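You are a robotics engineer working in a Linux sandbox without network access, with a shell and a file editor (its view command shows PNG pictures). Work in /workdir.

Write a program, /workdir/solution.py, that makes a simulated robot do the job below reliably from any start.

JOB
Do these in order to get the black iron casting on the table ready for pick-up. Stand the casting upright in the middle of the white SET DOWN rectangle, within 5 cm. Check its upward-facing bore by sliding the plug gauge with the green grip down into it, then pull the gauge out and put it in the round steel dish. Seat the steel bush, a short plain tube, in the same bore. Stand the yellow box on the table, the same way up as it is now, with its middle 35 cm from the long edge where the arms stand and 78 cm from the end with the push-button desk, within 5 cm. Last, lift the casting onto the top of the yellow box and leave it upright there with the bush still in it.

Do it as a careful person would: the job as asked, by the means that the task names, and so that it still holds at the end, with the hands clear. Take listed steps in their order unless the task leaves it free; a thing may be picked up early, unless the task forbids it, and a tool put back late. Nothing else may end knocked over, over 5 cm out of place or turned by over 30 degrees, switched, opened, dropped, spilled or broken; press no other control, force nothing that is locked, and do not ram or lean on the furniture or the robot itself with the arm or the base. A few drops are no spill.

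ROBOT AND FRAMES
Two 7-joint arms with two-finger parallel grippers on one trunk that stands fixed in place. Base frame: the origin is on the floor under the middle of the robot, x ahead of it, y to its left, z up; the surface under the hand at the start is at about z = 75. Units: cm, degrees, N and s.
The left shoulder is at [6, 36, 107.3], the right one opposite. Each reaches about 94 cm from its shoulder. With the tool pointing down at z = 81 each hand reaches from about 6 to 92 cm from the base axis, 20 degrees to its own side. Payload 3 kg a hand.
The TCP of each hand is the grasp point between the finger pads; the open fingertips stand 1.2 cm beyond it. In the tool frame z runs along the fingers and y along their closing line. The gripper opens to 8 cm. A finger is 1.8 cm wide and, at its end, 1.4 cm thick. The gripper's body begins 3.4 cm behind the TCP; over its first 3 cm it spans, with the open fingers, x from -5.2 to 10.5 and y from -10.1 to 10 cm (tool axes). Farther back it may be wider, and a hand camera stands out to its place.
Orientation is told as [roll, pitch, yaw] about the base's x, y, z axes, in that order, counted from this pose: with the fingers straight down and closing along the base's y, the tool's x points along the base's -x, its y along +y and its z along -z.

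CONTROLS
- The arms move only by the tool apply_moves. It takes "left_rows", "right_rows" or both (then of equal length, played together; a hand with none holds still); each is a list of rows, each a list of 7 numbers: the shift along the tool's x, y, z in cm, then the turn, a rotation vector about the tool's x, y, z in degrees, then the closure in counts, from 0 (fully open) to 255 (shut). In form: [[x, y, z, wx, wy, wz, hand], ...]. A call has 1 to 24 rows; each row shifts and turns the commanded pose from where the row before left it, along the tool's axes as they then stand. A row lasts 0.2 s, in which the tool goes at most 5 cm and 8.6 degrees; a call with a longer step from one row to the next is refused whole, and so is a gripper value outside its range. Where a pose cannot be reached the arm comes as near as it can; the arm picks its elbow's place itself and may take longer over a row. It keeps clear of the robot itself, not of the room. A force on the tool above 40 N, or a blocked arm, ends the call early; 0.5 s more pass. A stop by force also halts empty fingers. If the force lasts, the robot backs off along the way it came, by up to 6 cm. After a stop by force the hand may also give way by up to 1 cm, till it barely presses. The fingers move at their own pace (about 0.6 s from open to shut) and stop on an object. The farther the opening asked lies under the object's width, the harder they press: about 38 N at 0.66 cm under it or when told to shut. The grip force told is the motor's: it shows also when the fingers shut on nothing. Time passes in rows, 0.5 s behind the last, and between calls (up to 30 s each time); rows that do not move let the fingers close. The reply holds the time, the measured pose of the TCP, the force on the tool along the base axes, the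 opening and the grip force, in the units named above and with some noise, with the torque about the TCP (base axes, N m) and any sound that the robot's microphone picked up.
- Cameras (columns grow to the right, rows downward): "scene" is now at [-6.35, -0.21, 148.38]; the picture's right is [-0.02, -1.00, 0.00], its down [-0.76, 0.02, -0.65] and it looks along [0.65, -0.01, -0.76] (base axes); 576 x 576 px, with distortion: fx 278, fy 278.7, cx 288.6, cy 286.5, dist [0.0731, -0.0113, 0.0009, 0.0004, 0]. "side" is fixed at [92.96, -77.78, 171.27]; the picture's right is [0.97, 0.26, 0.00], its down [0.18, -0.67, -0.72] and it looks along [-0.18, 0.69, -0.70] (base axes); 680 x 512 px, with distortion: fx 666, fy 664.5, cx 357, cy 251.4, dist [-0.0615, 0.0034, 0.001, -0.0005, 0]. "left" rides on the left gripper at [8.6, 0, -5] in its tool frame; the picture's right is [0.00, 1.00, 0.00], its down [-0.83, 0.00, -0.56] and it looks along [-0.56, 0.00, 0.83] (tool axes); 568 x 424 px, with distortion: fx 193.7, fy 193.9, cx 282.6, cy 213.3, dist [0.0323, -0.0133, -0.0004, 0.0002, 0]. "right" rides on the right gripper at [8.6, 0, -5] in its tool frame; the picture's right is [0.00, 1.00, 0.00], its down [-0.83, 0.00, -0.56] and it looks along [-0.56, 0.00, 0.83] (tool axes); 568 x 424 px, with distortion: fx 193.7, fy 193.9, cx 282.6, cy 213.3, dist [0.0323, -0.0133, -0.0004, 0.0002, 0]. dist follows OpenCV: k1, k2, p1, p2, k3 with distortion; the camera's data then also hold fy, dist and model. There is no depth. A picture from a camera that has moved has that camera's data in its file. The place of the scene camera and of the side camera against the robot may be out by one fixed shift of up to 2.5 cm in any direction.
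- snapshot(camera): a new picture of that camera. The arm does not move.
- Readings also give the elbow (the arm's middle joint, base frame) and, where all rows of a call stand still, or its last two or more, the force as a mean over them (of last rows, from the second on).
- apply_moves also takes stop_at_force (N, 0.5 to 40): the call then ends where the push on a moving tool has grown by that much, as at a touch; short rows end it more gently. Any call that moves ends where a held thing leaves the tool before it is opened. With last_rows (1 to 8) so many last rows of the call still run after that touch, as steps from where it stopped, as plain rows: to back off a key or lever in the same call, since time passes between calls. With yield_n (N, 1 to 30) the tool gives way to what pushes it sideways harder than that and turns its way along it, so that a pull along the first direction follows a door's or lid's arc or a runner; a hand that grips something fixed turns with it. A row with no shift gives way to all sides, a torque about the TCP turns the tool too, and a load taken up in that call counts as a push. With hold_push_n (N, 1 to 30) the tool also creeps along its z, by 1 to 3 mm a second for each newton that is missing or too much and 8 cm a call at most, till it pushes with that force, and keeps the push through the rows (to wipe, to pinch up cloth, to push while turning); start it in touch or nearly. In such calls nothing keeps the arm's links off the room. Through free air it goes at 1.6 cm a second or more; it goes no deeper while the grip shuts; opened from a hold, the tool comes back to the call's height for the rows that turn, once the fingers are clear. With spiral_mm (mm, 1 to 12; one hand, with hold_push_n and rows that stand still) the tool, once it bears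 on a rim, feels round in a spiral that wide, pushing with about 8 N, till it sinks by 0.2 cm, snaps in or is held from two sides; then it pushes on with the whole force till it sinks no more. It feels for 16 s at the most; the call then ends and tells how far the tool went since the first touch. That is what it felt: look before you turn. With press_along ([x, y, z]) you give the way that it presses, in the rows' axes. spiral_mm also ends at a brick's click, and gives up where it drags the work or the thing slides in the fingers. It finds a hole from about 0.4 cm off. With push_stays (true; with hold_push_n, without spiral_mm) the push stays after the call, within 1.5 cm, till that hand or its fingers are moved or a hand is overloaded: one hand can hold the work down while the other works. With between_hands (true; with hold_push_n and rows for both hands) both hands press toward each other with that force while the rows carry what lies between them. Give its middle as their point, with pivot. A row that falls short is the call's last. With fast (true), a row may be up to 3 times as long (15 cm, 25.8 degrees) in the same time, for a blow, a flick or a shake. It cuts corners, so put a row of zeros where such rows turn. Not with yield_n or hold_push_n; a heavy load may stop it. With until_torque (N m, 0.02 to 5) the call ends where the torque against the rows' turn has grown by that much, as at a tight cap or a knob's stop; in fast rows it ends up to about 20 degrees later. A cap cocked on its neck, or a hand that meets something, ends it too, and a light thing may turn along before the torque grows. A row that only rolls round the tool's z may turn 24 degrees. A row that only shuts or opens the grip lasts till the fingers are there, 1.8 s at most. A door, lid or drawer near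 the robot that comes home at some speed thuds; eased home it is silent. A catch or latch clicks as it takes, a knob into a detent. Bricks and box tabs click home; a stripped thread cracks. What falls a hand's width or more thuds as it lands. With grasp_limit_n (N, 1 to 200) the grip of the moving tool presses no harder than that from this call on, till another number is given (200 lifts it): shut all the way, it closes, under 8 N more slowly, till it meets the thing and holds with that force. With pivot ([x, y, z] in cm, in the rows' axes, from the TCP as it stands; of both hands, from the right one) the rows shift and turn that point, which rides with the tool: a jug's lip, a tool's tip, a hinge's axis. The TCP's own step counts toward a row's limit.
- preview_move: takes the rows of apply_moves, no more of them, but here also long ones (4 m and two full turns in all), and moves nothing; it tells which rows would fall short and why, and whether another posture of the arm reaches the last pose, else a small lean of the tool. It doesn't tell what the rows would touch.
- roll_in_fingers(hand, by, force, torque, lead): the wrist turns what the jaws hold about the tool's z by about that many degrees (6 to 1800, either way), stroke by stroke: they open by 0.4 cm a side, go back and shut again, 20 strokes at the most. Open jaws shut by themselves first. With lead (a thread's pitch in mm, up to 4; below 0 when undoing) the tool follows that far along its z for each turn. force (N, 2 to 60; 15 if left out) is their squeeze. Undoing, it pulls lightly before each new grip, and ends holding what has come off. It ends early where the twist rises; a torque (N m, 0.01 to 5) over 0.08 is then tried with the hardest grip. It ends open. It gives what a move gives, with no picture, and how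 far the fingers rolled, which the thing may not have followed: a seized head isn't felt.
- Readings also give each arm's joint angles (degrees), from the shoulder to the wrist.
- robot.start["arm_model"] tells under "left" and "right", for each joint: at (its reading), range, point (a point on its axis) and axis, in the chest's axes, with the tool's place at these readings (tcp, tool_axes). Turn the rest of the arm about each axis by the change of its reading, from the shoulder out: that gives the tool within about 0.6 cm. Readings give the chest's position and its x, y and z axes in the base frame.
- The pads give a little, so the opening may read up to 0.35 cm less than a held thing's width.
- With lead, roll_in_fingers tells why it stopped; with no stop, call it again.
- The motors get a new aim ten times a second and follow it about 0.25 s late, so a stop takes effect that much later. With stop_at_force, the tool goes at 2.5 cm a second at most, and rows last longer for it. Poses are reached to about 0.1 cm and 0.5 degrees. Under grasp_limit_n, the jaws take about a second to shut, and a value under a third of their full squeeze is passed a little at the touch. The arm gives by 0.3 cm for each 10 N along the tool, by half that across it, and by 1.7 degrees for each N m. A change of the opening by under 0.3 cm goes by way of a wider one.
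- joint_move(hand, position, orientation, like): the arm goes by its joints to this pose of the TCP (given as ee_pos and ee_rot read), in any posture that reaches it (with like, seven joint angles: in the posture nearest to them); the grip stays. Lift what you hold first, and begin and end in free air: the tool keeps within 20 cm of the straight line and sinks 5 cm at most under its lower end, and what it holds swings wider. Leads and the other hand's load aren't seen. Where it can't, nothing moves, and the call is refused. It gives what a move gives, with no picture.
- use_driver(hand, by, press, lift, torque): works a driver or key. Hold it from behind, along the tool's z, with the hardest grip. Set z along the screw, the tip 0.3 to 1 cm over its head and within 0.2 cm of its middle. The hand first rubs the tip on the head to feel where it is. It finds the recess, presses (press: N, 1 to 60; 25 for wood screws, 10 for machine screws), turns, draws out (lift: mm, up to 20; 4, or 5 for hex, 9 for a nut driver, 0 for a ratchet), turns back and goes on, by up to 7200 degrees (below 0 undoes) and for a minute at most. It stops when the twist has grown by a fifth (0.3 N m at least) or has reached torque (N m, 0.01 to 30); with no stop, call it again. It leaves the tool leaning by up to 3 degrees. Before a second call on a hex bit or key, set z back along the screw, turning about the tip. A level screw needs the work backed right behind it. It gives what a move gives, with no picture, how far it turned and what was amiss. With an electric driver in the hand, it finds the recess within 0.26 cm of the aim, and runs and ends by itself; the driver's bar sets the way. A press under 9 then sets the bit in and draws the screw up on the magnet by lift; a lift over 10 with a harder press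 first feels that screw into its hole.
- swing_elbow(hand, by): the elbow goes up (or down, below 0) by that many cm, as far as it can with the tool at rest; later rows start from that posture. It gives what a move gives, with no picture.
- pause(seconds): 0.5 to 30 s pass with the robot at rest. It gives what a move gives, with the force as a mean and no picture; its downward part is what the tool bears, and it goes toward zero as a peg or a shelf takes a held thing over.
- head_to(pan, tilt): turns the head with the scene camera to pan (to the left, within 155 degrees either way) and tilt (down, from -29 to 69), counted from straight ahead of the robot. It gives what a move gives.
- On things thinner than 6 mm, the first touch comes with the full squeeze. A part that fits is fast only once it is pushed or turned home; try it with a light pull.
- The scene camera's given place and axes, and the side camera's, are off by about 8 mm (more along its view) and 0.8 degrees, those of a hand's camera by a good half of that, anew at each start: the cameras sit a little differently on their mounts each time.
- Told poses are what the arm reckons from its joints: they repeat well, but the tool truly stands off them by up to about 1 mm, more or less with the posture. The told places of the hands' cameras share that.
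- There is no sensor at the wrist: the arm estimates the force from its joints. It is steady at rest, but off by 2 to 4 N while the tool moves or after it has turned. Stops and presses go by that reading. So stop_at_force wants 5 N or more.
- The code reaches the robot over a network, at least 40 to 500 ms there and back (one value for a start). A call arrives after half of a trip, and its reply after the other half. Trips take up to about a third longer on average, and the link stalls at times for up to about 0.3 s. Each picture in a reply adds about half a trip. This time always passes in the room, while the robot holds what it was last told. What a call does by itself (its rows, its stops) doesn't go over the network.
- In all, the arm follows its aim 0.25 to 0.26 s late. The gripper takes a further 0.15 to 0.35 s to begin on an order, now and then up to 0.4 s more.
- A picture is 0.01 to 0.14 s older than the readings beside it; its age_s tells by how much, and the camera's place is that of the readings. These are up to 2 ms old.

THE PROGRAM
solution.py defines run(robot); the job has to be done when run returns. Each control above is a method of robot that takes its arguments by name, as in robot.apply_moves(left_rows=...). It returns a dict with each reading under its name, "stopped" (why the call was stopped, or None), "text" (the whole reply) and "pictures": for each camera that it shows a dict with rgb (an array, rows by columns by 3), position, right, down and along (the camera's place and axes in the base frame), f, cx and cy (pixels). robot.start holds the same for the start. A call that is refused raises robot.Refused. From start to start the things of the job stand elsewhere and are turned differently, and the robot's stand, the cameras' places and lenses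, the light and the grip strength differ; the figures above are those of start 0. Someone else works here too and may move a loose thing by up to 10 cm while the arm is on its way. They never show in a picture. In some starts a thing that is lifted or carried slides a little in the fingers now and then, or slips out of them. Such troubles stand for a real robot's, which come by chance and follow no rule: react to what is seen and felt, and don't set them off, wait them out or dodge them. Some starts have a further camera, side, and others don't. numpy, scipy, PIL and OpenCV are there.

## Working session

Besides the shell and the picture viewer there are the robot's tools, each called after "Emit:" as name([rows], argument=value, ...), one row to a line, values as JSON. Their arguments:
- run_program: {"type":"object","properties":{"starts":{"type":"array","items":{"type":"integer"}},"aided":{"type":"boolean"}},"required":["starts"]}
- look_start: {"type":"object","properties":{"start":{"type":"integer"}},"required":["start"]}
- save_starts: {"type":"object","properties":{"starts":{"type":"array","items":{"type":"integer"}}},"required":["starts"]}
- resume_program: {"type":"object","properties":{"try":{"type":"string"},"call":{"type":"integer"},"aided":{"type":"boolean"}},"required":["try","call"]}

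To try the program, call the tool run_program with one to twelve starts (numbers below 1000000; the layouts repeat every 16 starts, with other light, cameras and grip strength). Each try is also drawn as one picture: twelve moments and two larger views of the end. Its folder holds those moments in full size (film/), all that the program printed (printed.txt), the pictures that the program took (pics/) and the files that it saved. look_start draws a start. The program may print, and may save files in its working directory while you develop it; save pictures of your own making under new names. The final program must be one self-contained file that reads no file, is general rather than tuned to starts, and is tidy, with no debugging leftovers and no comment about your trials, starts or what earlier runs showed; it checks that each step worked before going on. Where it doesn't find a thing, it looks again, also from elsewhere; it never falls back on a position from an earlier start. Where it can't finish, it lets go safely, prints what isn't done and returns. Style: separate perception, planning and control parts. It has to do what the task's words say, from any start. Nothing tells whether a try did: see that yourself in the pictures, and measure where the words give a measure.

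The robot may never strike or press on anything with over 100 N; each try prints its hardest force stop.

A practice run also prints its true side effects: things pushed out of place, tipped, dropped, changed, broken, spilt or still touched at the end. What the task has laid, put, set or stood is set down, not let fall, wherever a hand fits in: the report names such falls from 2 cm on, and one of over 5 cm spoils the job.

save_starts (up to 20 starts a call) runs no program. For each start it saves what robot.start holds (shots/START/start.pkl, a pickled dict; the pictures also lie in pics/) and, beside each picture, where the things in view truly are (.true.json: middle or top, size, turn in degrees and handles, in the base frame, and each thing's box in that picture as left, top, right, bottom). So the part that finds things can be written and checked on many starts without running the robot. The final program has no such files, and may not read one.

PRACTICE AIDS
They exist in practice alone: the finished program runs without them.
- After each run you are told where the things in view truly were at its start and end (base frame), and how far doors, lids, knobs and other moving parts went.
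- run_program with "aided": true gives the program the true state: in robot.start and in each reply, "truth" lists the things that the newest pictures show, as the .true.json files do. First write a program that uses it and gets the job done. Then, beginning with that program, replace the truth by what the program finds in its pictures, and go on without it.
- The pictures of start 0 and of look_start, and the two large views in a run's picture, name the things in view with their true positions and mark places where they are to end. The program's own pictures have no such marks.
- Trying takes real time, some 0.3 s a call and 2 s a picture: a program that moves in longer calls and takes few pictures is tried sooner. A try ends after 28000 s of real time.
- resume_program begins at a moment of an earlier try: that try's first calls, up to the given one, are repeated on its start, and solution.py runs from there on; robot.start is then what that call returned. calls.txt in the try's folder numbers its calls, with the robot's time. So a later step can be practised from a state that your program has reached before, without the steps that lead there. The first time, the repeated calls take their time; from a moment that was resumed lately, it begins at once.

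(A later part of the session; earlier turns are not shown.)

```bash
cd /workdir; for d in $(ls -d runs/* | tail -6); do echo $d; tail -n +5 $d/printed.txt | grep -v "^rel" | cut -c1-170; done
```

```text
runs/008_start10
go right [ 43.1 -20.1  78.7] err [-0.02 -0.08 -0.06] 0.37 F [-1.9, -0.3, -0.7] T [-0.07, -0.09, -0.13] w 5.29 0.0 q [6.6, 16.1, 12.5, 153.3, -18.9, 11.7, 86.0] t 11.5 []
hand right 255 w 4.59 42.0 F [-1.4, -1.3, -1.3] T [0.14, -0.01, -0.16] [ 43.12 -20.14  78.68]
   weigh [-1.4, -1.0, -1.6] [0.06, -0.12, -0.25] [43.12, -20.14, 78.68] [-0.3, -0.3, -48.9] 4.59 41.6 ([45.9, -18.1, 79.9], 29.0, 0, [75.0, 84.9])
STOPPED stopped in row 4 (right hand): the force on the tool passed its limit at 40 N (the readings are from after the stop); the commanded pose is now the measured one
   weigh [-5.0, -2.5, 0.1] [0.11, 0.02, -0.34] [42.89, -20.43, 80.65] [-0.7, -0.1, -49.6] 4.49 38.0 ([45.6, -18.3, 79.9], 31.0, 0, [75.0, 84.9])
STOPPED stopped in row 4 (right hand): the held thing left the tool; the commanded pose is now the measured one
   weigh [-0.6, -0.9, -0.8] [0.06, 0.14, -0.21] [42.99, -20.3, 82.88] [-0.6, 0.0, -49.4] 0.0 31.8 ([45.6, -18.4, 79.9], 31.0, 0, [75.0, 84.9])
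   weigh [0.2, -0.7, -0.1] [-0.09, 0.06, -0.13] [42.89, -20.34, 82.84] [-0.6, 0.0, -49.4] 0.0 32.1 ([45.6, -18.4, 79.9], 31.0, 0, [75.0, 84.9])
STOPPED stopped in row 3 (right hand): the force on the tool passed its limit at 40 N (the readings are from after the stop); the commanded pose is now the measured one
STOPPED stopped in row 3 (right hand): the force on the tool changed by as much as was asked; the commanded pose now lies on the row's line, as far along as the tool got
   weigh [-0.3, -2.0, 0.7] [0.2, -0.06, -0.09] [42.9, -20.35, 81.25] [-0.7, 0.2, -49.4] 0.0 32.6 ([45.6, -18.4, 79.9], 31.0, 0, [75.0, 84.9])
hand right 85 w 5.33 0.0 F [-0.7, -0.7, 0.4] T [0.13, -0.1, -0.13] [ 42.9  -20.36  81.23]
   weigh [-0.8, -0.6, 0.3] [0.11, -0.11, -0.14] [42.91, -20.36, 81.23] [-0.6, 0.2, -49.4] 5.33 0.1 ([45.6, -18.4, 79.9], 31.0, 0, [75.0, 84.9])
runs/008_start12
go right [ 43.1 -22.8  78.7] err [ 0.03 -0.07  0.04] 0.71 F [-2.9, -1.8, 1.3] T [-0.05, -0.36, -0.18] w 5.3 0.0 q [8.3, 14.7, 8.4, 155.2, -12.7, 10.9, 34.4] t 10.7 []
hand right 255 w 4.57 42.4 F [0.8, -0.9, 1.1] T [-0.37, -0.4, -0.34] [ 43.13 -22.84  78.77]
   weigh [0.5, -1.2, 1.3] [0.34, -0.35, -0.25] [43.12, -22.84, 78.78] [-0.2, 0.1, -5.6] 4.57 42.8 ([43.7, -19.4, 79.9], 73.0, 0, [75.0, 84.9])
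STOPPED stopped in row 4 (right hand): the force on the tool passed its limit at 40 N (the readings are from after the stop); the commanded pose is now the measured one
   weigh [3.0, -3.1, 1.4] [1.14, -0.1, -0.15] [42.76, -23.18, 79.24] [-1.3, 0.3, -5.7] 4.57 42.6 ([43.3, -19.7, 79.9], 73.0, 0, [75.0, 84.9])
STOPPED stopped in row 5 (right hand): the force on the tool passed its limit at 40 N (the readings are from after the stop); the commanded pose is now the measured one
   weigh [-2.0, -0.9, 0.9] [0.03, -0.17, -0.13] [42.46, -23.29, 81.94] [-2.7, 0.4, -5.5] 0.0 33.5 ([42.9, -19.8, 79.9], 75.0, 0, [75.0, 84.9])
   weigh [-3.0, -1.2, 0.5] [0.07, -0.47, -0.22] [42.43, -23.25, 81.83] [-2.7, 0.4, -5.5] 0.0 33.1 ([41.7, -19.9, 79.9], 70.0, 0, [75.0, 84.9])
STOPPED stopped in row 3 (right hand): the force on the tool passed its limit at 59 N (the readings are from after the stop); the commanded pose is now the measured one
STOPPED stopped in row 3 (right hand): the force on the tool changed by as much as was asked; the commanded pose now lies on the row's line, as far along as the tool got
   weigh [-0.3, -1.3, 0.4] [0.2, 0.04, -0.05] [42.55, -23.28, 81.26] [-1.9, 0.1, -5.4] 0.0 33.2 ([41.7, -19.9, 79.9], 70.0, 0, [75.0, 84.9])
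hand right 85 w 5.32 0.0 F [1.7, 0.0, -0.6] T [0.09, 0.12, -0.05] [ 42.52 -23.24  81.24]
   weigh [2.1, -0.3, -0.6] [0.13, 0.18, -0.03] [42.52, -23.24, 81.24] [-2.2, 0.4, -5.4] 5.32 0.1 ([41.7, -19.9, 79.9], 70.0, 0, [75.0, 84.9])
runs/008_start2
go right [ 55.1 -11.4  78.7] err [0.02 0.01 0.06] 0.1 F [-1.3, 0.6, 3.2] T [-0.13, -0.12, 0.09] w 5.3 0.0 q [20.7, 29.2, 5.3, 126.2, -6.2, 24.7, -57.0] t 12.4 []
hand right 255 w 4.58 28.3 F [-1.2, 1.4, 1.7] T [-0.24, -0.48, -0.15] [ 55.08 -11.4   78.77]
   weigh [0.9, -0.4, 3.2] [0.05, 0.37, -0.07] [55.08, -11.4, 78.78] [0.0, 0.0, 87.8] 4.58 28.8 ([51.6, -10.9, 79.9], 166.0, 0, [75.0, 84.9])
STOPPED stopped in row 4 (right hand): the held thing left the tool; the commanded pose is now the measured one
   weigh [0.1, 0.2, 0.0] [0.03, -0.02, -0.04] [55.2, -11.32, 82.94] [-0.2, -0.1, 88.0] 0.0 22.3 ([51.3, -11.0, 79.9], 167.0, 0, [75.0, 84.9])
   weigh [-0.3, 0.5, 1.7] [0.04, -0.07, -0.03] [55.1, -11.31, 92.95] [-0.2, -0.1, 88.0] 0.0 22.0 ([51.3, -11.0, 79.9], 167.0, 0, [75.0, 84.9])
   weigh [0.1, 1.8, 1.2] [-0.19, -0.07, -0.09] [55.18, -11.33, 92.92] [-0.2, -0.1, 88.0] 0.0 22.4 ([51.3, -11.0, 79.9], 167.0, 0, [75.0, 84.9])
STOPPED stopped in row 6 (right hand): the force on the tool changed by as much as was asked; the commanded pose now lies on the row's line, as far along as the tool got
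   weigh [-0.9, 0.1, 0.7] [-0.05, -0.07, -0.01] [55.23, -11.28, 81.26] [-0.4, 0.0, 88.0] 0.0 22.8 ([51.3, -11.0, 79.9], 167.0, 0, [75.0, 84.9])
hand right 85 w 5.28 0.2 F [-0.5, -0.9, 0.3] T [0.07, 0.01, 0.02] [ 55.19 -11.3   81.22]
   weigh [-0.4, -0.8, -0.1] [0.04, -0.02, 0.03] [55.19, -11.3, 81.22] [-0.4, 0.0, 88.0] 5.28 0.0 ([51.3, -11.0, 79.9], 167.0, 0, [75.0, 84.9])
runs/008_start3
go right [ 50.3 -31.2  78.7] err [ 0.02  0.05 -0.01] 0.4 F [0.1, 1.8, 1.6] T [-0.09, 0.01, 0.14] w 5.3 0.0 q [1.9, 19.1, 3.5, 146.4, -3.0, 14.6, 5.2] t 10.7 []
hand right 255 w 4.59 25.5 F [-0.7, -1.1, 1.3] T [0.07, -0.13, -0.12] [ 50.32 -31.25  78.72]
   weigh [-1.0, -1.9, 1.1] [-0.34, -0.08, -0.3] [50.32, -31.25, 78.74] [0.4, 0.0, 2.6] 4.59 26.0 ([50.4, -27.7, 79.9], 81.0, 0, [75.0, 84.9])
STOPPED stopped in row 4 (right hand): the force on the tool passed its limit at 40 N (the readings are from after the stop); the commanded pose is now the measured one
   weigh [2.3, 0.0, 0.2] [-0.11, -0.21, -0.52] [50.04, -31.25, 80.69] [0.2, 0.0, 2.7] 4.5 24.2 ([50.2, -27.6, 79.9], 81.0, 0, [75.0, 84.9])
STOPPED stopped in row 4 (right hand): the held thing left the tool; the commanded pose is now the measured one
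   weigh [0.1, 0.6, 0.0] [0.0, -0.22, -0.09] [50.04, -31.22, 82.86] [0.0, -0.1, 2.8] 0.0 20.5 ([50.0, -27.7, 79.9], 80.0, 0, [75.0, 84.9])
   weigh [0.8, 0.7, 0.9] [-0.03, -0.12, -0.04] [49.96, -31.17, 82.81] [0.0, -0.1, 2.8] 0.0 20.6 ([48.9, -27.9, 79.9], 75.0, 0, [75.0, 84.9])
STOPPED stopped in row 5 (right hand): the force on the tool passed its limit at 65 N (the readings are from after the stop); the commanded pose is now the measured one
STOPPED stopped in row 3 (right hand): the force on the tool changed by as much as was asked; the commanded pose now lies on the row's line, as far along as the tool got
   weigh [-0.5, 0.0, 0.1] [-0.01, -0.15, 0.09] [50.15, -31.13, 81.23] [0.0, -0.1, 2.8] 0.0 20.5 ([48.9, -27.9, 79.9], 75.0, 0, [75.0, 84.9])
hand right 85 w 5.33 0.1 F [-0.8, 0.3, -0.1] T [0.0, -0.22, 0.11] [ 50.09 -31.13  81.25]
   weigh [-0.7, 0.4, -0.1] [-0.03, -0.25, 0.12] [50.09, -31.13, 81.25] [0.0, -0.1, 2.8] 5.33 0.1 ([48.9, -27.9, 79.9], 75.0, 0, [75.0, 84.9])
runs/008_start4
go right [ 33.1 -25.6  78.7] err [ 0.03 -0.06 -0.01] 0.37 F [-0.7, 0.6, 0.6] T [-0.02, -0.22, -0.12] w 5.31 0.2 q [-62.5, -39.5, 109.1, 164.3, 88.7, 36.7, 13.9] t 13.4 []
hand right 255 w 4.59 35.0 F [-0.7, 1.4, -0.1] T [0.04, -0.33, -0.1] [ 33.14 -25.66  78.71]
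   weigh [-1.2, 1.6, 1.5] [0.1, -0.35, -0.23] [33.13, -25.65, 78.73] [-0.1, -0.3, -51.1] 4.59 35.0 ([36.1, -23.7, 79.9], 27.0, 0, [75.0, 84.9])
STOPPED stopped in row 4 (right hand): the force on the tool passed its limit at 40 N (the readings are from after the stop); the commanded pose is now the measured one
   weigh [-1.1, 0.7, -0.3] [0.24, -0.35, -0.3] [33.0, -25.69, 79.97] [-0.5, -0.1, -51.3] 4.54 33.2 ([35.9, -23.8, 79.9], 27.0, 0, [75.0, 84.9])
STOPPED stopped in row 3 (right hand): the force on the tool passed its limit at 40 N (the readings are from after the stop); the commanded pose is now the measured one
   weigh [0.0, 0.8, -2.7] [0.17, -0.35, -0.27] [32.91, -25.7, 80.47] [-0.9, -0.1, -51.7] 4.51 32.0 ([35.8, -23.8, 79.9], 27.0, 0, [75.0, 84.9])
   weigh [-8.8, -0.2, 4.3] [-0.12, -0.4, 0.16] [32.73, -25.67, 80.42] [-1.2, 0.1, -51.1] 4.49 31.5 ([35.4, -23.4, 79.9], 32.0, 0, [75.0, 84.9])
STOPPED stopped in row 2 (right hand): the force on the tool passed its limit at 40 N (the readings are from after the stop); the commanded pose is now the measured one
STOPPED stopped in row 3 (right hand): the force on the tool passed its limit at 40 N (the readings are from after the stop); the commanded pose is now the measured one
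   weigh [-3.3, 1.1, 1.8] [-0.07, 0.27, -0.24] [32.74, -25.71, 80.1] [-0.8, 0.0, -51.0] 4.49 31.7 ([35.3, -23.4, 79.9], 32.0, 0, [75.0, 84.9])
hand right 85 w 5.31 0.1 F [1.4, 0.0, 0.1] T [0.03, 0.13, -0.19] [ 32.84 -25.71  80.1 ]
   weigh [0.9, 0.2, 0.3] [0.01, 0.12, -0.17] [32.84, -25.71, 80.1] [-0.8, 0.0, -51.0] 5.31 0.1 ([35.3, -23.4, 79.9], 32.0, 0, [75.0, 84.9])
runs/008_start7
go right [ 47.9 -11.3  78.7] err [-0.01 -0.02  0.01] 0.58 F [2.7, 1.7, 2.1] T [-0.1, 0.31, 0.02] w 5.29 0.0 q [20.2, 23.1, 8.6, 138.8, -10.9, 18.2, -26.0] t 10.2 []
hand right 255 w 4.59 23.6 F [0.2, 2.1, 2.4] T [-0.22, 0.31, 0.04] [ 47.91 -11.33  78.74]
   weigh [0.1, 2.2, 2.2] [-0.18, 0.26, -0.08] [47.91, -11.33, 78.74] [-0.2, 0.0, 64.2] 4.59 23.7 ([44.9, -9.5, 79.9], 142.0, 0, [75.0, 84.9])
STOPPED stopped in row 4 (right hand): the force on the tool passed its limit at 40 N (the readings are from after the stop); the commanded pose is now the measured one
   weigh [2.7, 0.1, 2.4] [0.08, 0.08, -0.05] [47.76, -11.39, 80.66] [0.0, 0.1, 64.0] 4.51 22.0 ([44.7, -9.6, 79.9], 142.0, 0, [75.0, 84.9])
STOPPED stopped in row 4 (right hand): the held thing left the tool; the commanded pose is now the measured one
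   weigh [0.3, 2.5, 0.2] [-0.19, -0.05, -0.03] [47.7, -11.43, 82.93] [0.1, 0.1, 64.0] 0.0 18.3 ([44.6, -9.6, 79.9], 142.0, 0, [75.0, 84.9])
   weigh [0.8, 0.4, 2.2] [-0.06, 0.05, -0.09] [47.65, -11.43, 82.95] [0.1, 0.1, 64.0] 0.0 18.1 ([44.6, -9.6, 79.9], 142.0, 0, [75.0, 84.9])
STOPPED stopped in row 5 (right hand): the force on the tool passed its limit at 56 N (the readings are from after the stop); the commanded pose is now the measured one
STOPPED stopped in row 3 (right hand): the force on the tool changed by as much as was asked; the commanded pose now lies on the row's line, as far along as the tool got
   weigh [-1.6, 0.7, 1.5] [0.11, -0.11, -0.07] [47.78, -11.42, 81.25] [-0.1, -0.5, 64.2] 0.0 18.2 ([44.6, -9.6, 79.9], 142.0, 0, [75.0, 84.9])
hand right 85 w 5.35 0.0 F [-1.2, -0.9, 0.2] T [0.06, -0.05, -0.11] [ 47.7  -11.44  81.21]
   weigh [-1.2, -0.6, -0.1] [0.06, -0.03, -0.11] [47.7, -11.44, 81.21] [-0.1, -0.5, 64.2] 5.35 0.1 ([44.6, -9.6, 79.9], 142.0, 0, [75.0, 84.9])
```

```bash
cd /workdir; ls; ls dev runs; cat dev/xlib.py; cat dev/geo.py
```

```text
dev
pics
runs
shots
solution.py
start0
v
dev:
e1.py
e2.py
e3.py
e4.py
e5.py
geo.py
m0.npy
m1.py
m2.py
m3.py
m4.py
mount0.npy
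xlib.py

runs:
002_start0
003_start0
004_start0
005_start0
006_start7
007_start7
008_start10
008_start12
008_start2
008_start3
008_start4
008_start7
import pickle
import numpy as np
import cv2
from scipy.spatial.transform import Rotation as Ro
np.set_printoptions(precision=2, suppress=True, linewidth=200)
R0 = np.diag([-1.0, 1.0, -1.0])

def rot(yaw=0, pitch=0, roll=0):
    return Ro.from_euler('xyz', [roll, pitch, yaw], degrees=True).as_matrix() @ R0

class X:
    def __init__(self, robot):
        self.r = robot
        self.last = robot.start
        self.grip = {'left': 0, 'right': 0}
        self.shots = []
        self.truth = {t['name']: t for t in robot.start.get('truth', [])} if not isinstance(robot.start.get('truth'), dict) else {t['name']: t for t in robot.start['truth']['things']}
    def pose(self, h):
        e = self.last[h + '_ee_rot']
        return np.array(self.last[h + '_ee_pos'], float), rot(e[2], e[1], e[0])
    def rows(self, h, p, R, step=4.5, turn=8.0, n=None, start=None):
        p0, Ra = start if start is not None else self.pose(h)
        p = np.array(p, float)
        w = Ro.from_matrix(Ra.T @ R).as_rotvec()
        if n is None:
            n = int(max(1, np.ceil(np.linalg.norm(p - p0) / step), np.ceil(np.degrees(np.linalg.norm(w)) / turn)))
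        out = []
        for i in range(n):
            Ri = Ra @ Ro.from_rotvec(w * i / n).as_matrix()
            out.append([*map(float, Ri.T @ (p - p0) / n), *map(float, np.degrees(w / n)), self.grip[h]])
        return out
    def play(self, h, rows, **kw):
        for i in range(0, len(rows), 24):
            self.last = self.r.apply_moves(**{h + '_rows': rows[i:i + 24]}, **kw)
            if self.last['stopped']:
                print('STOPPED', self.last['stopped'])
                break
        return self.last
    def go(self, h, p, R, step=4.5, turn=8.0, **kw):
        self.play(h, self.rows(h, p, R, step, turn), **kw)
        q, Q = self.pose(h)
        print('go', h, np.array(p, float), 'err', q - p, round(float(np.degrees(Ro.from_matrix(Q.T @ R).magnitude())), 2), 'F', self.last[h + '_wrist_force'], 'T', self.last[h + '_torque'], 'w', self.last[h + '_gripper_width'], self.last[h + '_finger_force'], 'q', self.last[h + '_joint angles'], 't', self.last['clock'], list(self.last.get('pictures', {})))
        return self.last
    def hand(self, h, g, n=4, **kw):
        self.grip[h] = g
        self.play(h, [[0, 0, 0, 0, 0, 0, g]] * n, **kw)
        print('hand', h, g, 'w', self.last[h + '_gripper_width'], self.last[h + '_finger_force'], 'F', self.last[h + '_wrist_force'], 'T', self.last[h + '_torque'], self.pose(h)[0])
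    def snap(self, cam, tag=''):
        got = self.r.snapshot(camera=cam)
        if 'truth' in got: self.last['truth'] = got['truth']
        d = {k: v for k, v in self.last.items() if k != 'pictures'}
        d['keys'] = list(got)
        d['pic'] = got['pictures'][cam]; d['cam'] = cam; d['tag'] = tag
        self.shots.append(d)
        return d
    def tr(self, name):
        t = self.last.get('truth')
        if isinstance(t, dict): t = t['things']
        for o in t or []:
            if o['name'] == name: return o
    def save(self):
        pickle.dump(self.shots, open('shots.pkl', 'wb'))

def frame(x):
    t = x.tr('iron casting'); b = x.tr('bore')
    th = np.radians(t['yaw']); ex = np.array([np.cos(th), np.sin(th), 0]); ey = np.array([-np.sin(th), np.cos(th), 0])
    return np.array([b['top'][0], b['top'][1], 75.0]), ex, ey, t['yaw']

def weigh(x, h, name='iron casting'):
    r = x.r.pause(seconds=1.0); x.last = r
    x.snap('scene'); t = x.tr(name)
    for k in ([h] if h != 'both' else ['left', 'right']):
        print('   weigh', r[k + '_wrist_force'], r[k + '_torque'], r[k + '_ee_pos'], r[k + '_ee_rot'], r[k + '_gripper_width'], r[k + '_finger_force'], t and (t['centre'], t['yaw'], t['tilt'], t['foot_top_z']))

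def rel(x, h, d, n, **kw):
    q, Q = x.pose(h)
    x.play(h, [[*map(float, Q.T @ np.array(d) / n), 0, 0, 0, x.grip[h]]] * n, **kw)
    r = x.last
    extra = [l for l in r['text'].split('\n') if not l.startswith(('left', 'right', 'chest', 'head', 'clock', 'stop'))]
    print('rel', d, n, kw, r[h + '_wrist_force'], r[h + '_ee_pos'], r[h + '_gripper_width'], r['clock'], extra)
import numpy as np, cv2, pickle
from scipy.spatial.transform import Rotation as Ro
from scipy.optimize import least_squares
from scipy.ndimage import map_coordinates
np.set_printoptions(precision=2, suppress=True, linewidth=200)
class V:
    def __init__(s, pic, mount=np.zeros(6)):
        s.rgb=pic['rgb']; s.g=cv2.cvtColor(s.rgb,cv2.COLOR_RGB2GRAY).astype(np.float32)
        R=np.array([pic['right'],pic['down'],pic['along']],float).T
        u,_,vt=np.linalg.svd(R); s.R0=u@vt; s.p0=np.array(pic['position'],float)
        s.f=np.array([pic['f'],pic['fy']]); s.c=np.array([pic['cx'],pic['cy']]); s.d=np.array(pic['dist'],float)
        s.set(mount)
    def set(s,m):
        s.R=s.R0@Ro.from_rotvec(np.radians(m[3:6])).as_matrix(); s.p=s.p0+s.R0@m[:3]
    def proj(s,P):
        q=(np.asarray(P,float)-s.p)@s.R
        z=np.maximum(q[...,2],1e-3); x=q[...,0]/z; y=q[...,1]/z; r=x*x+y*y
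        k1,k2,p1,p2,k3=s.d; k=1+r*(k1+r*(k2+r*k3))
        u=np.stack([x*k+2*p1*x*y+p2*(r+2*x*x), y*k+p1*(r+2*y*y)+2*p2*x*y],-1)*s.f+s.c
        u[r>4.2]=-1e4
        return u
    def ray(s,u):
        K=np.array([[s.f[0],0,s.c[0]],[0,s.f[1],s.c[1]],[0,0,1]])
        u=np.asarray(u,float)
        n=cv2.undistortPointsIter(u.reshape(-1,1,2),K,s.d,None,None,(3,30,1e-6)).reshape(u.shape)
        d=np.concatenate([n,np.ones(n.shape[:-1]+(1,))],-1)@s.R.T
        return d/np.linalg.norm(d,axis=-1,keepdims=True)
    def plane(s,u,z):
        d=s.ray(u); return s.p+d*((z-s.p[2])/d[...,2])[...,None]
    def warp(s,o,ex,ey,nx,ny,img=None):
        P=np.asarray(o)+np.arange(nx)[None,:,None]*np.asarray(ex)+np.arange(ny)[:,None,None]*np.asarray(ey)
        u=s.proj(P).astype(np.float32)
        return cv2.remap(s.rgb if img is None else img,u[...,0],u[...,1],cv2.INTER_CUBIC)
def gam(im,g=0.6): return (255*(np.clip(im,0,255)/255.)**g).astype(np.uint8)
def grid(im,s,x0,y0,dy=-1,col=(0,255,0)):
    im=np.ascontiguousarray(im); h,w=im.shape[:2]
    for k in range(int(w/s)+1):
        cv2.line(im,(int(s*k),0),(int(s*k),6),col,1); cv2.putText(im,str(k+x0),(int(s*k)-5,18),0,0.35,col,1)
        for j in range(int(h/s)+1):
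            if s*j<h and s*k<w: im[int(s*j),int(s*k)]=col
    for k in range(int(h/s)+1): cv2.line(im,(0,int(s*k)),(6,int(s*k)),col,1); cv2.putText(im,str(y0+dy*k),(8,int(s*k)+4),0,0.35,col,1)
    return im
from scipy.ndimage import gaussian_filter1d
def sides(x,n=24):
    cx,cy,th,a,b=x[:5]; c,s=np.cos(np.radians(th)),np.sin(np.radians(th)); ex=np.array([c,s,0]); ey=np.array([-s,c,0]); o=np.array([cx,cy,75])
    P=[];N=[];T=[]
    for sg in (-1,1):
        for t in np.linspace(-b+1.5,b-1.5,2*n): P.append(o+sg*a*ex+t*ey); N.append(ex); T.append(ey)
        for t in np.linspace(-a+1.5,a-1.5,n): P.append(o+sg*b*ey+t*ex); N.append(ey); T.append(ex)
    return np.array(P),np.array(N),np.array(T)
def ridge(v,P,N,w):
    t=np.arange(-w-1.2,w+1.21,0.05)
    u=v.proj(P[:,None]+t[None,:,None]*N[:,None]); g=map_coordinates(np.log(v.g+10),[u[...,1],u[...,0]],order=1,cval=np.nan)
    g=gaussian_filter1d(g,3,axis=1)
    k=18
    r=np.minimum(g[:,k:-k]-g[:,:-2*k],g[:,k:-k]-g[:,2*k:]); r=np.nan_to_num(r,nan=-9)
    i=r.argmax(1); sc=r.max(1)
    out=[];idx=[]
    for j in np.where(sc>0.25)[0]:
        c=i[j]+k; seg=np.exp(g[j,c-k:c+k+1]); base=np.linspace(seg[0],seg[-1],len(seg)); wv=np.maximum(seg-base-0.3*(seg-base).max(),0)
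        tc=(wv*t[c-k:c+k+1]).sum()/wv.sum(); out.append(P[j]+tc*N[j]); idx.append(j)
    return np.array(idx,int), v.proj(np.array(out).reshape(-1,3))
def calib(vs,c,verbose=True):
    x=np.array([c[0],c[1],0,10.4,20.5,0,0,0,0,0,0.])
    for w in [1.5,0.8,0.4]:
        obs=[]
        P,N,T=sides(x)
        for v in vs:
            v.set(x[5:]); obs.append(ridge(v,P,N,w))
        def res(x,per=False):
            P,N,T=sides(x); o=[]
            for v,(i,u) in zip(vs,obs):
                v.set(x[5:]); a=v.proj(P[i]); b=v.proj(P[i]+0.1*T[i])-a; b/=np.linalg.norm(b,axis=1,keepdims=True)+1e-9
                o.append((u-a)[:,0]*b[:,1]-(u-a)[:,1]*b[:,0])
            return o if per else np.concatenate(o)
        r=least_squares(res,x,loss='cauchy',f_scale=0.3); x=r.x
    if verbose: print(x,np.median(abs(r.fun)),len(r.fun),[round(float(np.median(abs(o))),2) for o in res(x,True) if len(o)])
    for v in vs: v.set(x[5:])
    return x
```

View /workdir/start0/pics/000_side.png

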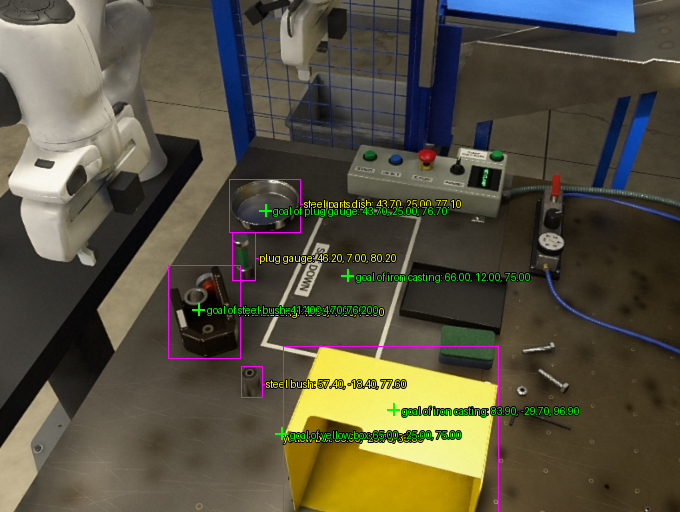

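View /workdir/start0/pics/000_scene.png

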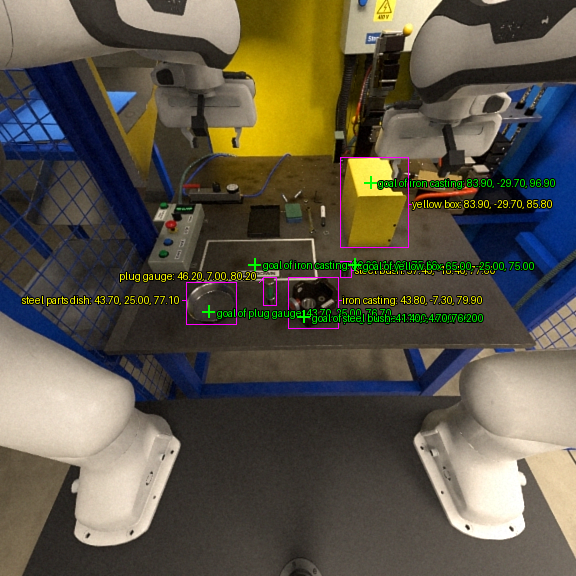

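```bash
cd /workdir; python - <<'E'
import json,glob
for s in range(16):
    T={}
    for f in glob.glob(f'shots/{s}/pics/*.true.json'):
        for t in json.load(open(f))['things']: T[t['name']]=t
    if s==0:
        for k,v in T.items(): print(k,{a:b for a,b in v.items() if a!='name'})
    def g(n):
        t=T.get(n); 
        if not t: return '-'
        c=t.get('centre') or t.get('top'); return '(%.0f,%.0f|%.0f)'%(c[0],c[1],t.get('yaw',0))
    print(s,' '.join(n[:9]+g(n) for n in T if n!='bore'))
E
cat dev/e5.py; ls v
```

```text
iron casting {'centre': [43.8, -7.3, 79.9], 'size': [15.0, 10.0, 9.9], 'yaw': -53.0, 'tilt': 0, 'foot_top_z': [75.0, 84.9], 'box': [94, -29, 197, 85]}
fixture table set-down area {'top': [66.0, 12.0, 75.0], 'size': [21.6, 42.0], 'yaw': -180.0}
plug gauge {'centre': [46.2, 7.0, 80.2], 'size': [3.2, 3.2, 10.4], 'yaw': 77.0, 'tilt': 0, 'foot_top_z': [75.0, 85.4], 'box': [203, 30, 238, 62]}
bore {'top': [41.4, -4.7, 76.2], 'size': [3.1, 3.1], 'yaw': -53.0}
steel parts dish {'centre': [43.7, 25.0, 77.1], 'size': [15.0, 14.6, 4.2], 'yaw': 170.0, 'tilt': 0, 'foot_top_z': [75.0, 79.2], 'box': [284, -29, 373, 85]}
steel bush {'centre': [57.4, -18.4, 77.6], 'size': [2.8, 2.8, 5.2], 'yaw': 65.0, 'tilt': 0, 'foot_top_z': [75.0, 80.2], 'box': [100, 108, 131, 127]}
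yellow box {'centre': [83.9, -29.7, 85.8], 'size': [15.6, 25.0, 21.6], 'yaw': 89.0, 'tilt': 0, 'foot_top_z': [75.0, 96.6], 'box': [-18, 173, 166, 303]}
fixture table {'top': [88.0, -2.0, 75.0], 'size': [60.0, 60.0], 'yaw': -180.0}
0 iron cast(44,-7|-53) fixture t(66,12|-180) plug gaug(46,7|77) steel par(44,25|170) steel bus(57,-18|65) yellow bo(84,-30|89) fixture t(88,-2|-180)
1 iron cast(53,-24|-111) fixture t(66,12|-180) plug gaug(45,12|77) steel par(41,29|-31) steel bus(76,-14|36) yellow bo(78,-33|0) fixture t(88,-2|-180)
2 iron cast(52,-11|166) fixture t(66,12|180) plug gaug(50,18|-98) steel par(46,31|-124) steel bus(68,-1|-152) yellow bo(83,-37|2) fixture t(88,-2|180)
3 iron cast(50,-28|81) fixture t(61,17|-180) plug gaug(47,8|87) steel par(33,11|-153) steel bus(59,3|114) yellow bo(73,-28|0) fixture t(83,3|-180)
4 iron cast(36,-24|27) fixture t(61,17|180) plug gaug(44,17|-153) steel par(38,31|-178) steel bus(72,-6|110) yellow bo(72,-29|-1) fixture t(83,3|180)
5 iron cast(46,7|-100) fixture t(61,22|180) plug gaug(34,2|-103) steel par(32,26|-91) steel bus(78,3|69) yellow bo(81,-35|180) fixture t(83,8|180)
6 iron cast(43,-6|-90) fixture t(61,12|180) plug gaug(50,16|-73) steel par(34,26|-142) steel bus(68,-4|-22) yellow bo(73,-27|0) fixture t(83,-2|180)
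7 iron cast(45,-10|142) fixture t(56,12|-180) plug gaug(43,16|-154) steel par(38,41|-42) steel bus(61,-10|-88) yellow bo(68,-28|0) fixture t(78,-2|-180)
8 iron cast(48,-22|-63) fixture t(66,17|-180) plug gaug(53,12|135) steel par(48,31|91) steel bus(71,-8|40) yellow bo(84,-37|91) fixture t(88,3|-180)
9 iron cast(37,-4|178) fixture t(56,22|180) plug gaug(46,20|-179) steel par(38,42|-133) steel bus(54,-4|-121) yellow bo(68,-19|0) fixture t(78,8|180)
10 iron cast(46,-18|29) fixture t(61,22|-180) plug gaug(51,8|46) steel par(40,27|42) steel bus(61,-9|58) yellow bo(69,-35|88) fixture t(83,8|-180)
11 iron cast(49,-5|-96) fixture t(61,17|-180) plug gaug(40,6|63) steel par(33,26|96) steel bus(76,1|-154) yellow bo(73,-27|0) fixture t(83,3|-180) red emerg(70,49|0) outer gre(58,49|0)
12 iron cast(44,-19|73) fixture t(71,27|-180) plug gaug(56,11|-93) steel par(45,28|-143) steel bus(71,9|75) yellow bo(83,-29|0) fixture t(93,13|-180)
13 iron cast(34,-5|-75) fixture t(61,27|180) plug gaug(46,14|92) steel par(36,31|38) steel bus(54,-1|43) yellow bo(74,-25|-92) fixture t(83,13|180)
14 iron cast(39,-4|96) fixture t(61,17|-180) plug gaug(46,21|-131) steel par(35,41|-135) steel bus(69,-2|-22) yellow bo(82,-30|-91) fixture t(83,3|-180)
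15 iron cast(36,1|82) fixture t(61,22|180) plug gaug(39,20|150) steel par(37,34|121) steel bus(54,-10|-44) yellow bo(83,-31|179) fixture t(83,8|180)

def run(robot):
    x = X(robot); x.snap('scene')
    x.go('left', [40, 30, 120], rot(0))
    h = 'right'
    o, ex, ey, yaw = frame(x)
    p = o + [0, 0, 3.7]
    R = rot(yaw - 78)
    op = 85
    x.grip[h] = op
    x.go(h, p + [0, 0, 30], R)
    x.go(h, p + [0, 0, 8], R)
    q, Q = x.pose(h)
    x.go(h, p + [0, 0, 8], R)
    x.go(h, p, R, stop_at_force=8)
    x.hand(h, 255, 6)
    weigh(x, h)
    rel(x, h, [0, 0, 4], 4)
    weigh(x, h)
    x.snap(h, 'lift'); x.snap('side', 'lift')
    rel(x, h, [0, 0, 10], 10)
    weigh(x, h)
    for n in (4, 2):
        rel(x, h, [-4, 0, 0], n)
        rel(x, h, [4, 0, 0], n)
    weigh(x, h)
    rel(x, h, [0, 0, -11], 11)
    rel(x, h, [0, 0, -5], 14, stop_at_force=20)
    weigh(x, h)
    x.hand(h, op, 6)
    weigh(x, h)
    rel(x, h, [0, 0, 8], 4)
    x.save()
a.png
b.png
side0.png
side1.png
side2.png
side3.png
```

```bash
cd /workdir; python - <<'E'
import pickle,cv2,numpy as np
S=pickle.load(open('runs/003_start0/shots.pkl','rb'))
print([(i,s['cam'],s['tag']) for i,s in enumerate(S)])
ims=[s['pic']['rgb'] for s in S if s['cam']=='right'][:9]
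g=lambda im:(255*(im/255.)**0.65).astype(np.uint8)
rows=[np.hstack([g(i) for i in ims[k:k+3]]) for k in range(0,len(ims)-2,3)]
cv2.imwrite('v/a.png',np.vstack(rows)[...,::-1])
E
```

```text
[(0, 'right', 'cast-90'), (1, 'right', 'castlow-90'), (2, 'right', 'cast-45'), (3, 'right', 'castlow-45'), (4, 'right', 'cast0'), (5, 'right', 'castlow0'), (6, 'right', 'cast45'), (7, 'right', 'castlow45'), (8, 'right', 'cast90'), (9, 'right', 'castlow90'), (10, 'right', 'cast135'), (11, 'right', 'castlow135'), (12, 'right', 'cast180'), (13, 'right', 'castlow180'), (14, 'right', 'top'), (15, 'right', 'gauge'), (16, 'right', 'bush')]
```

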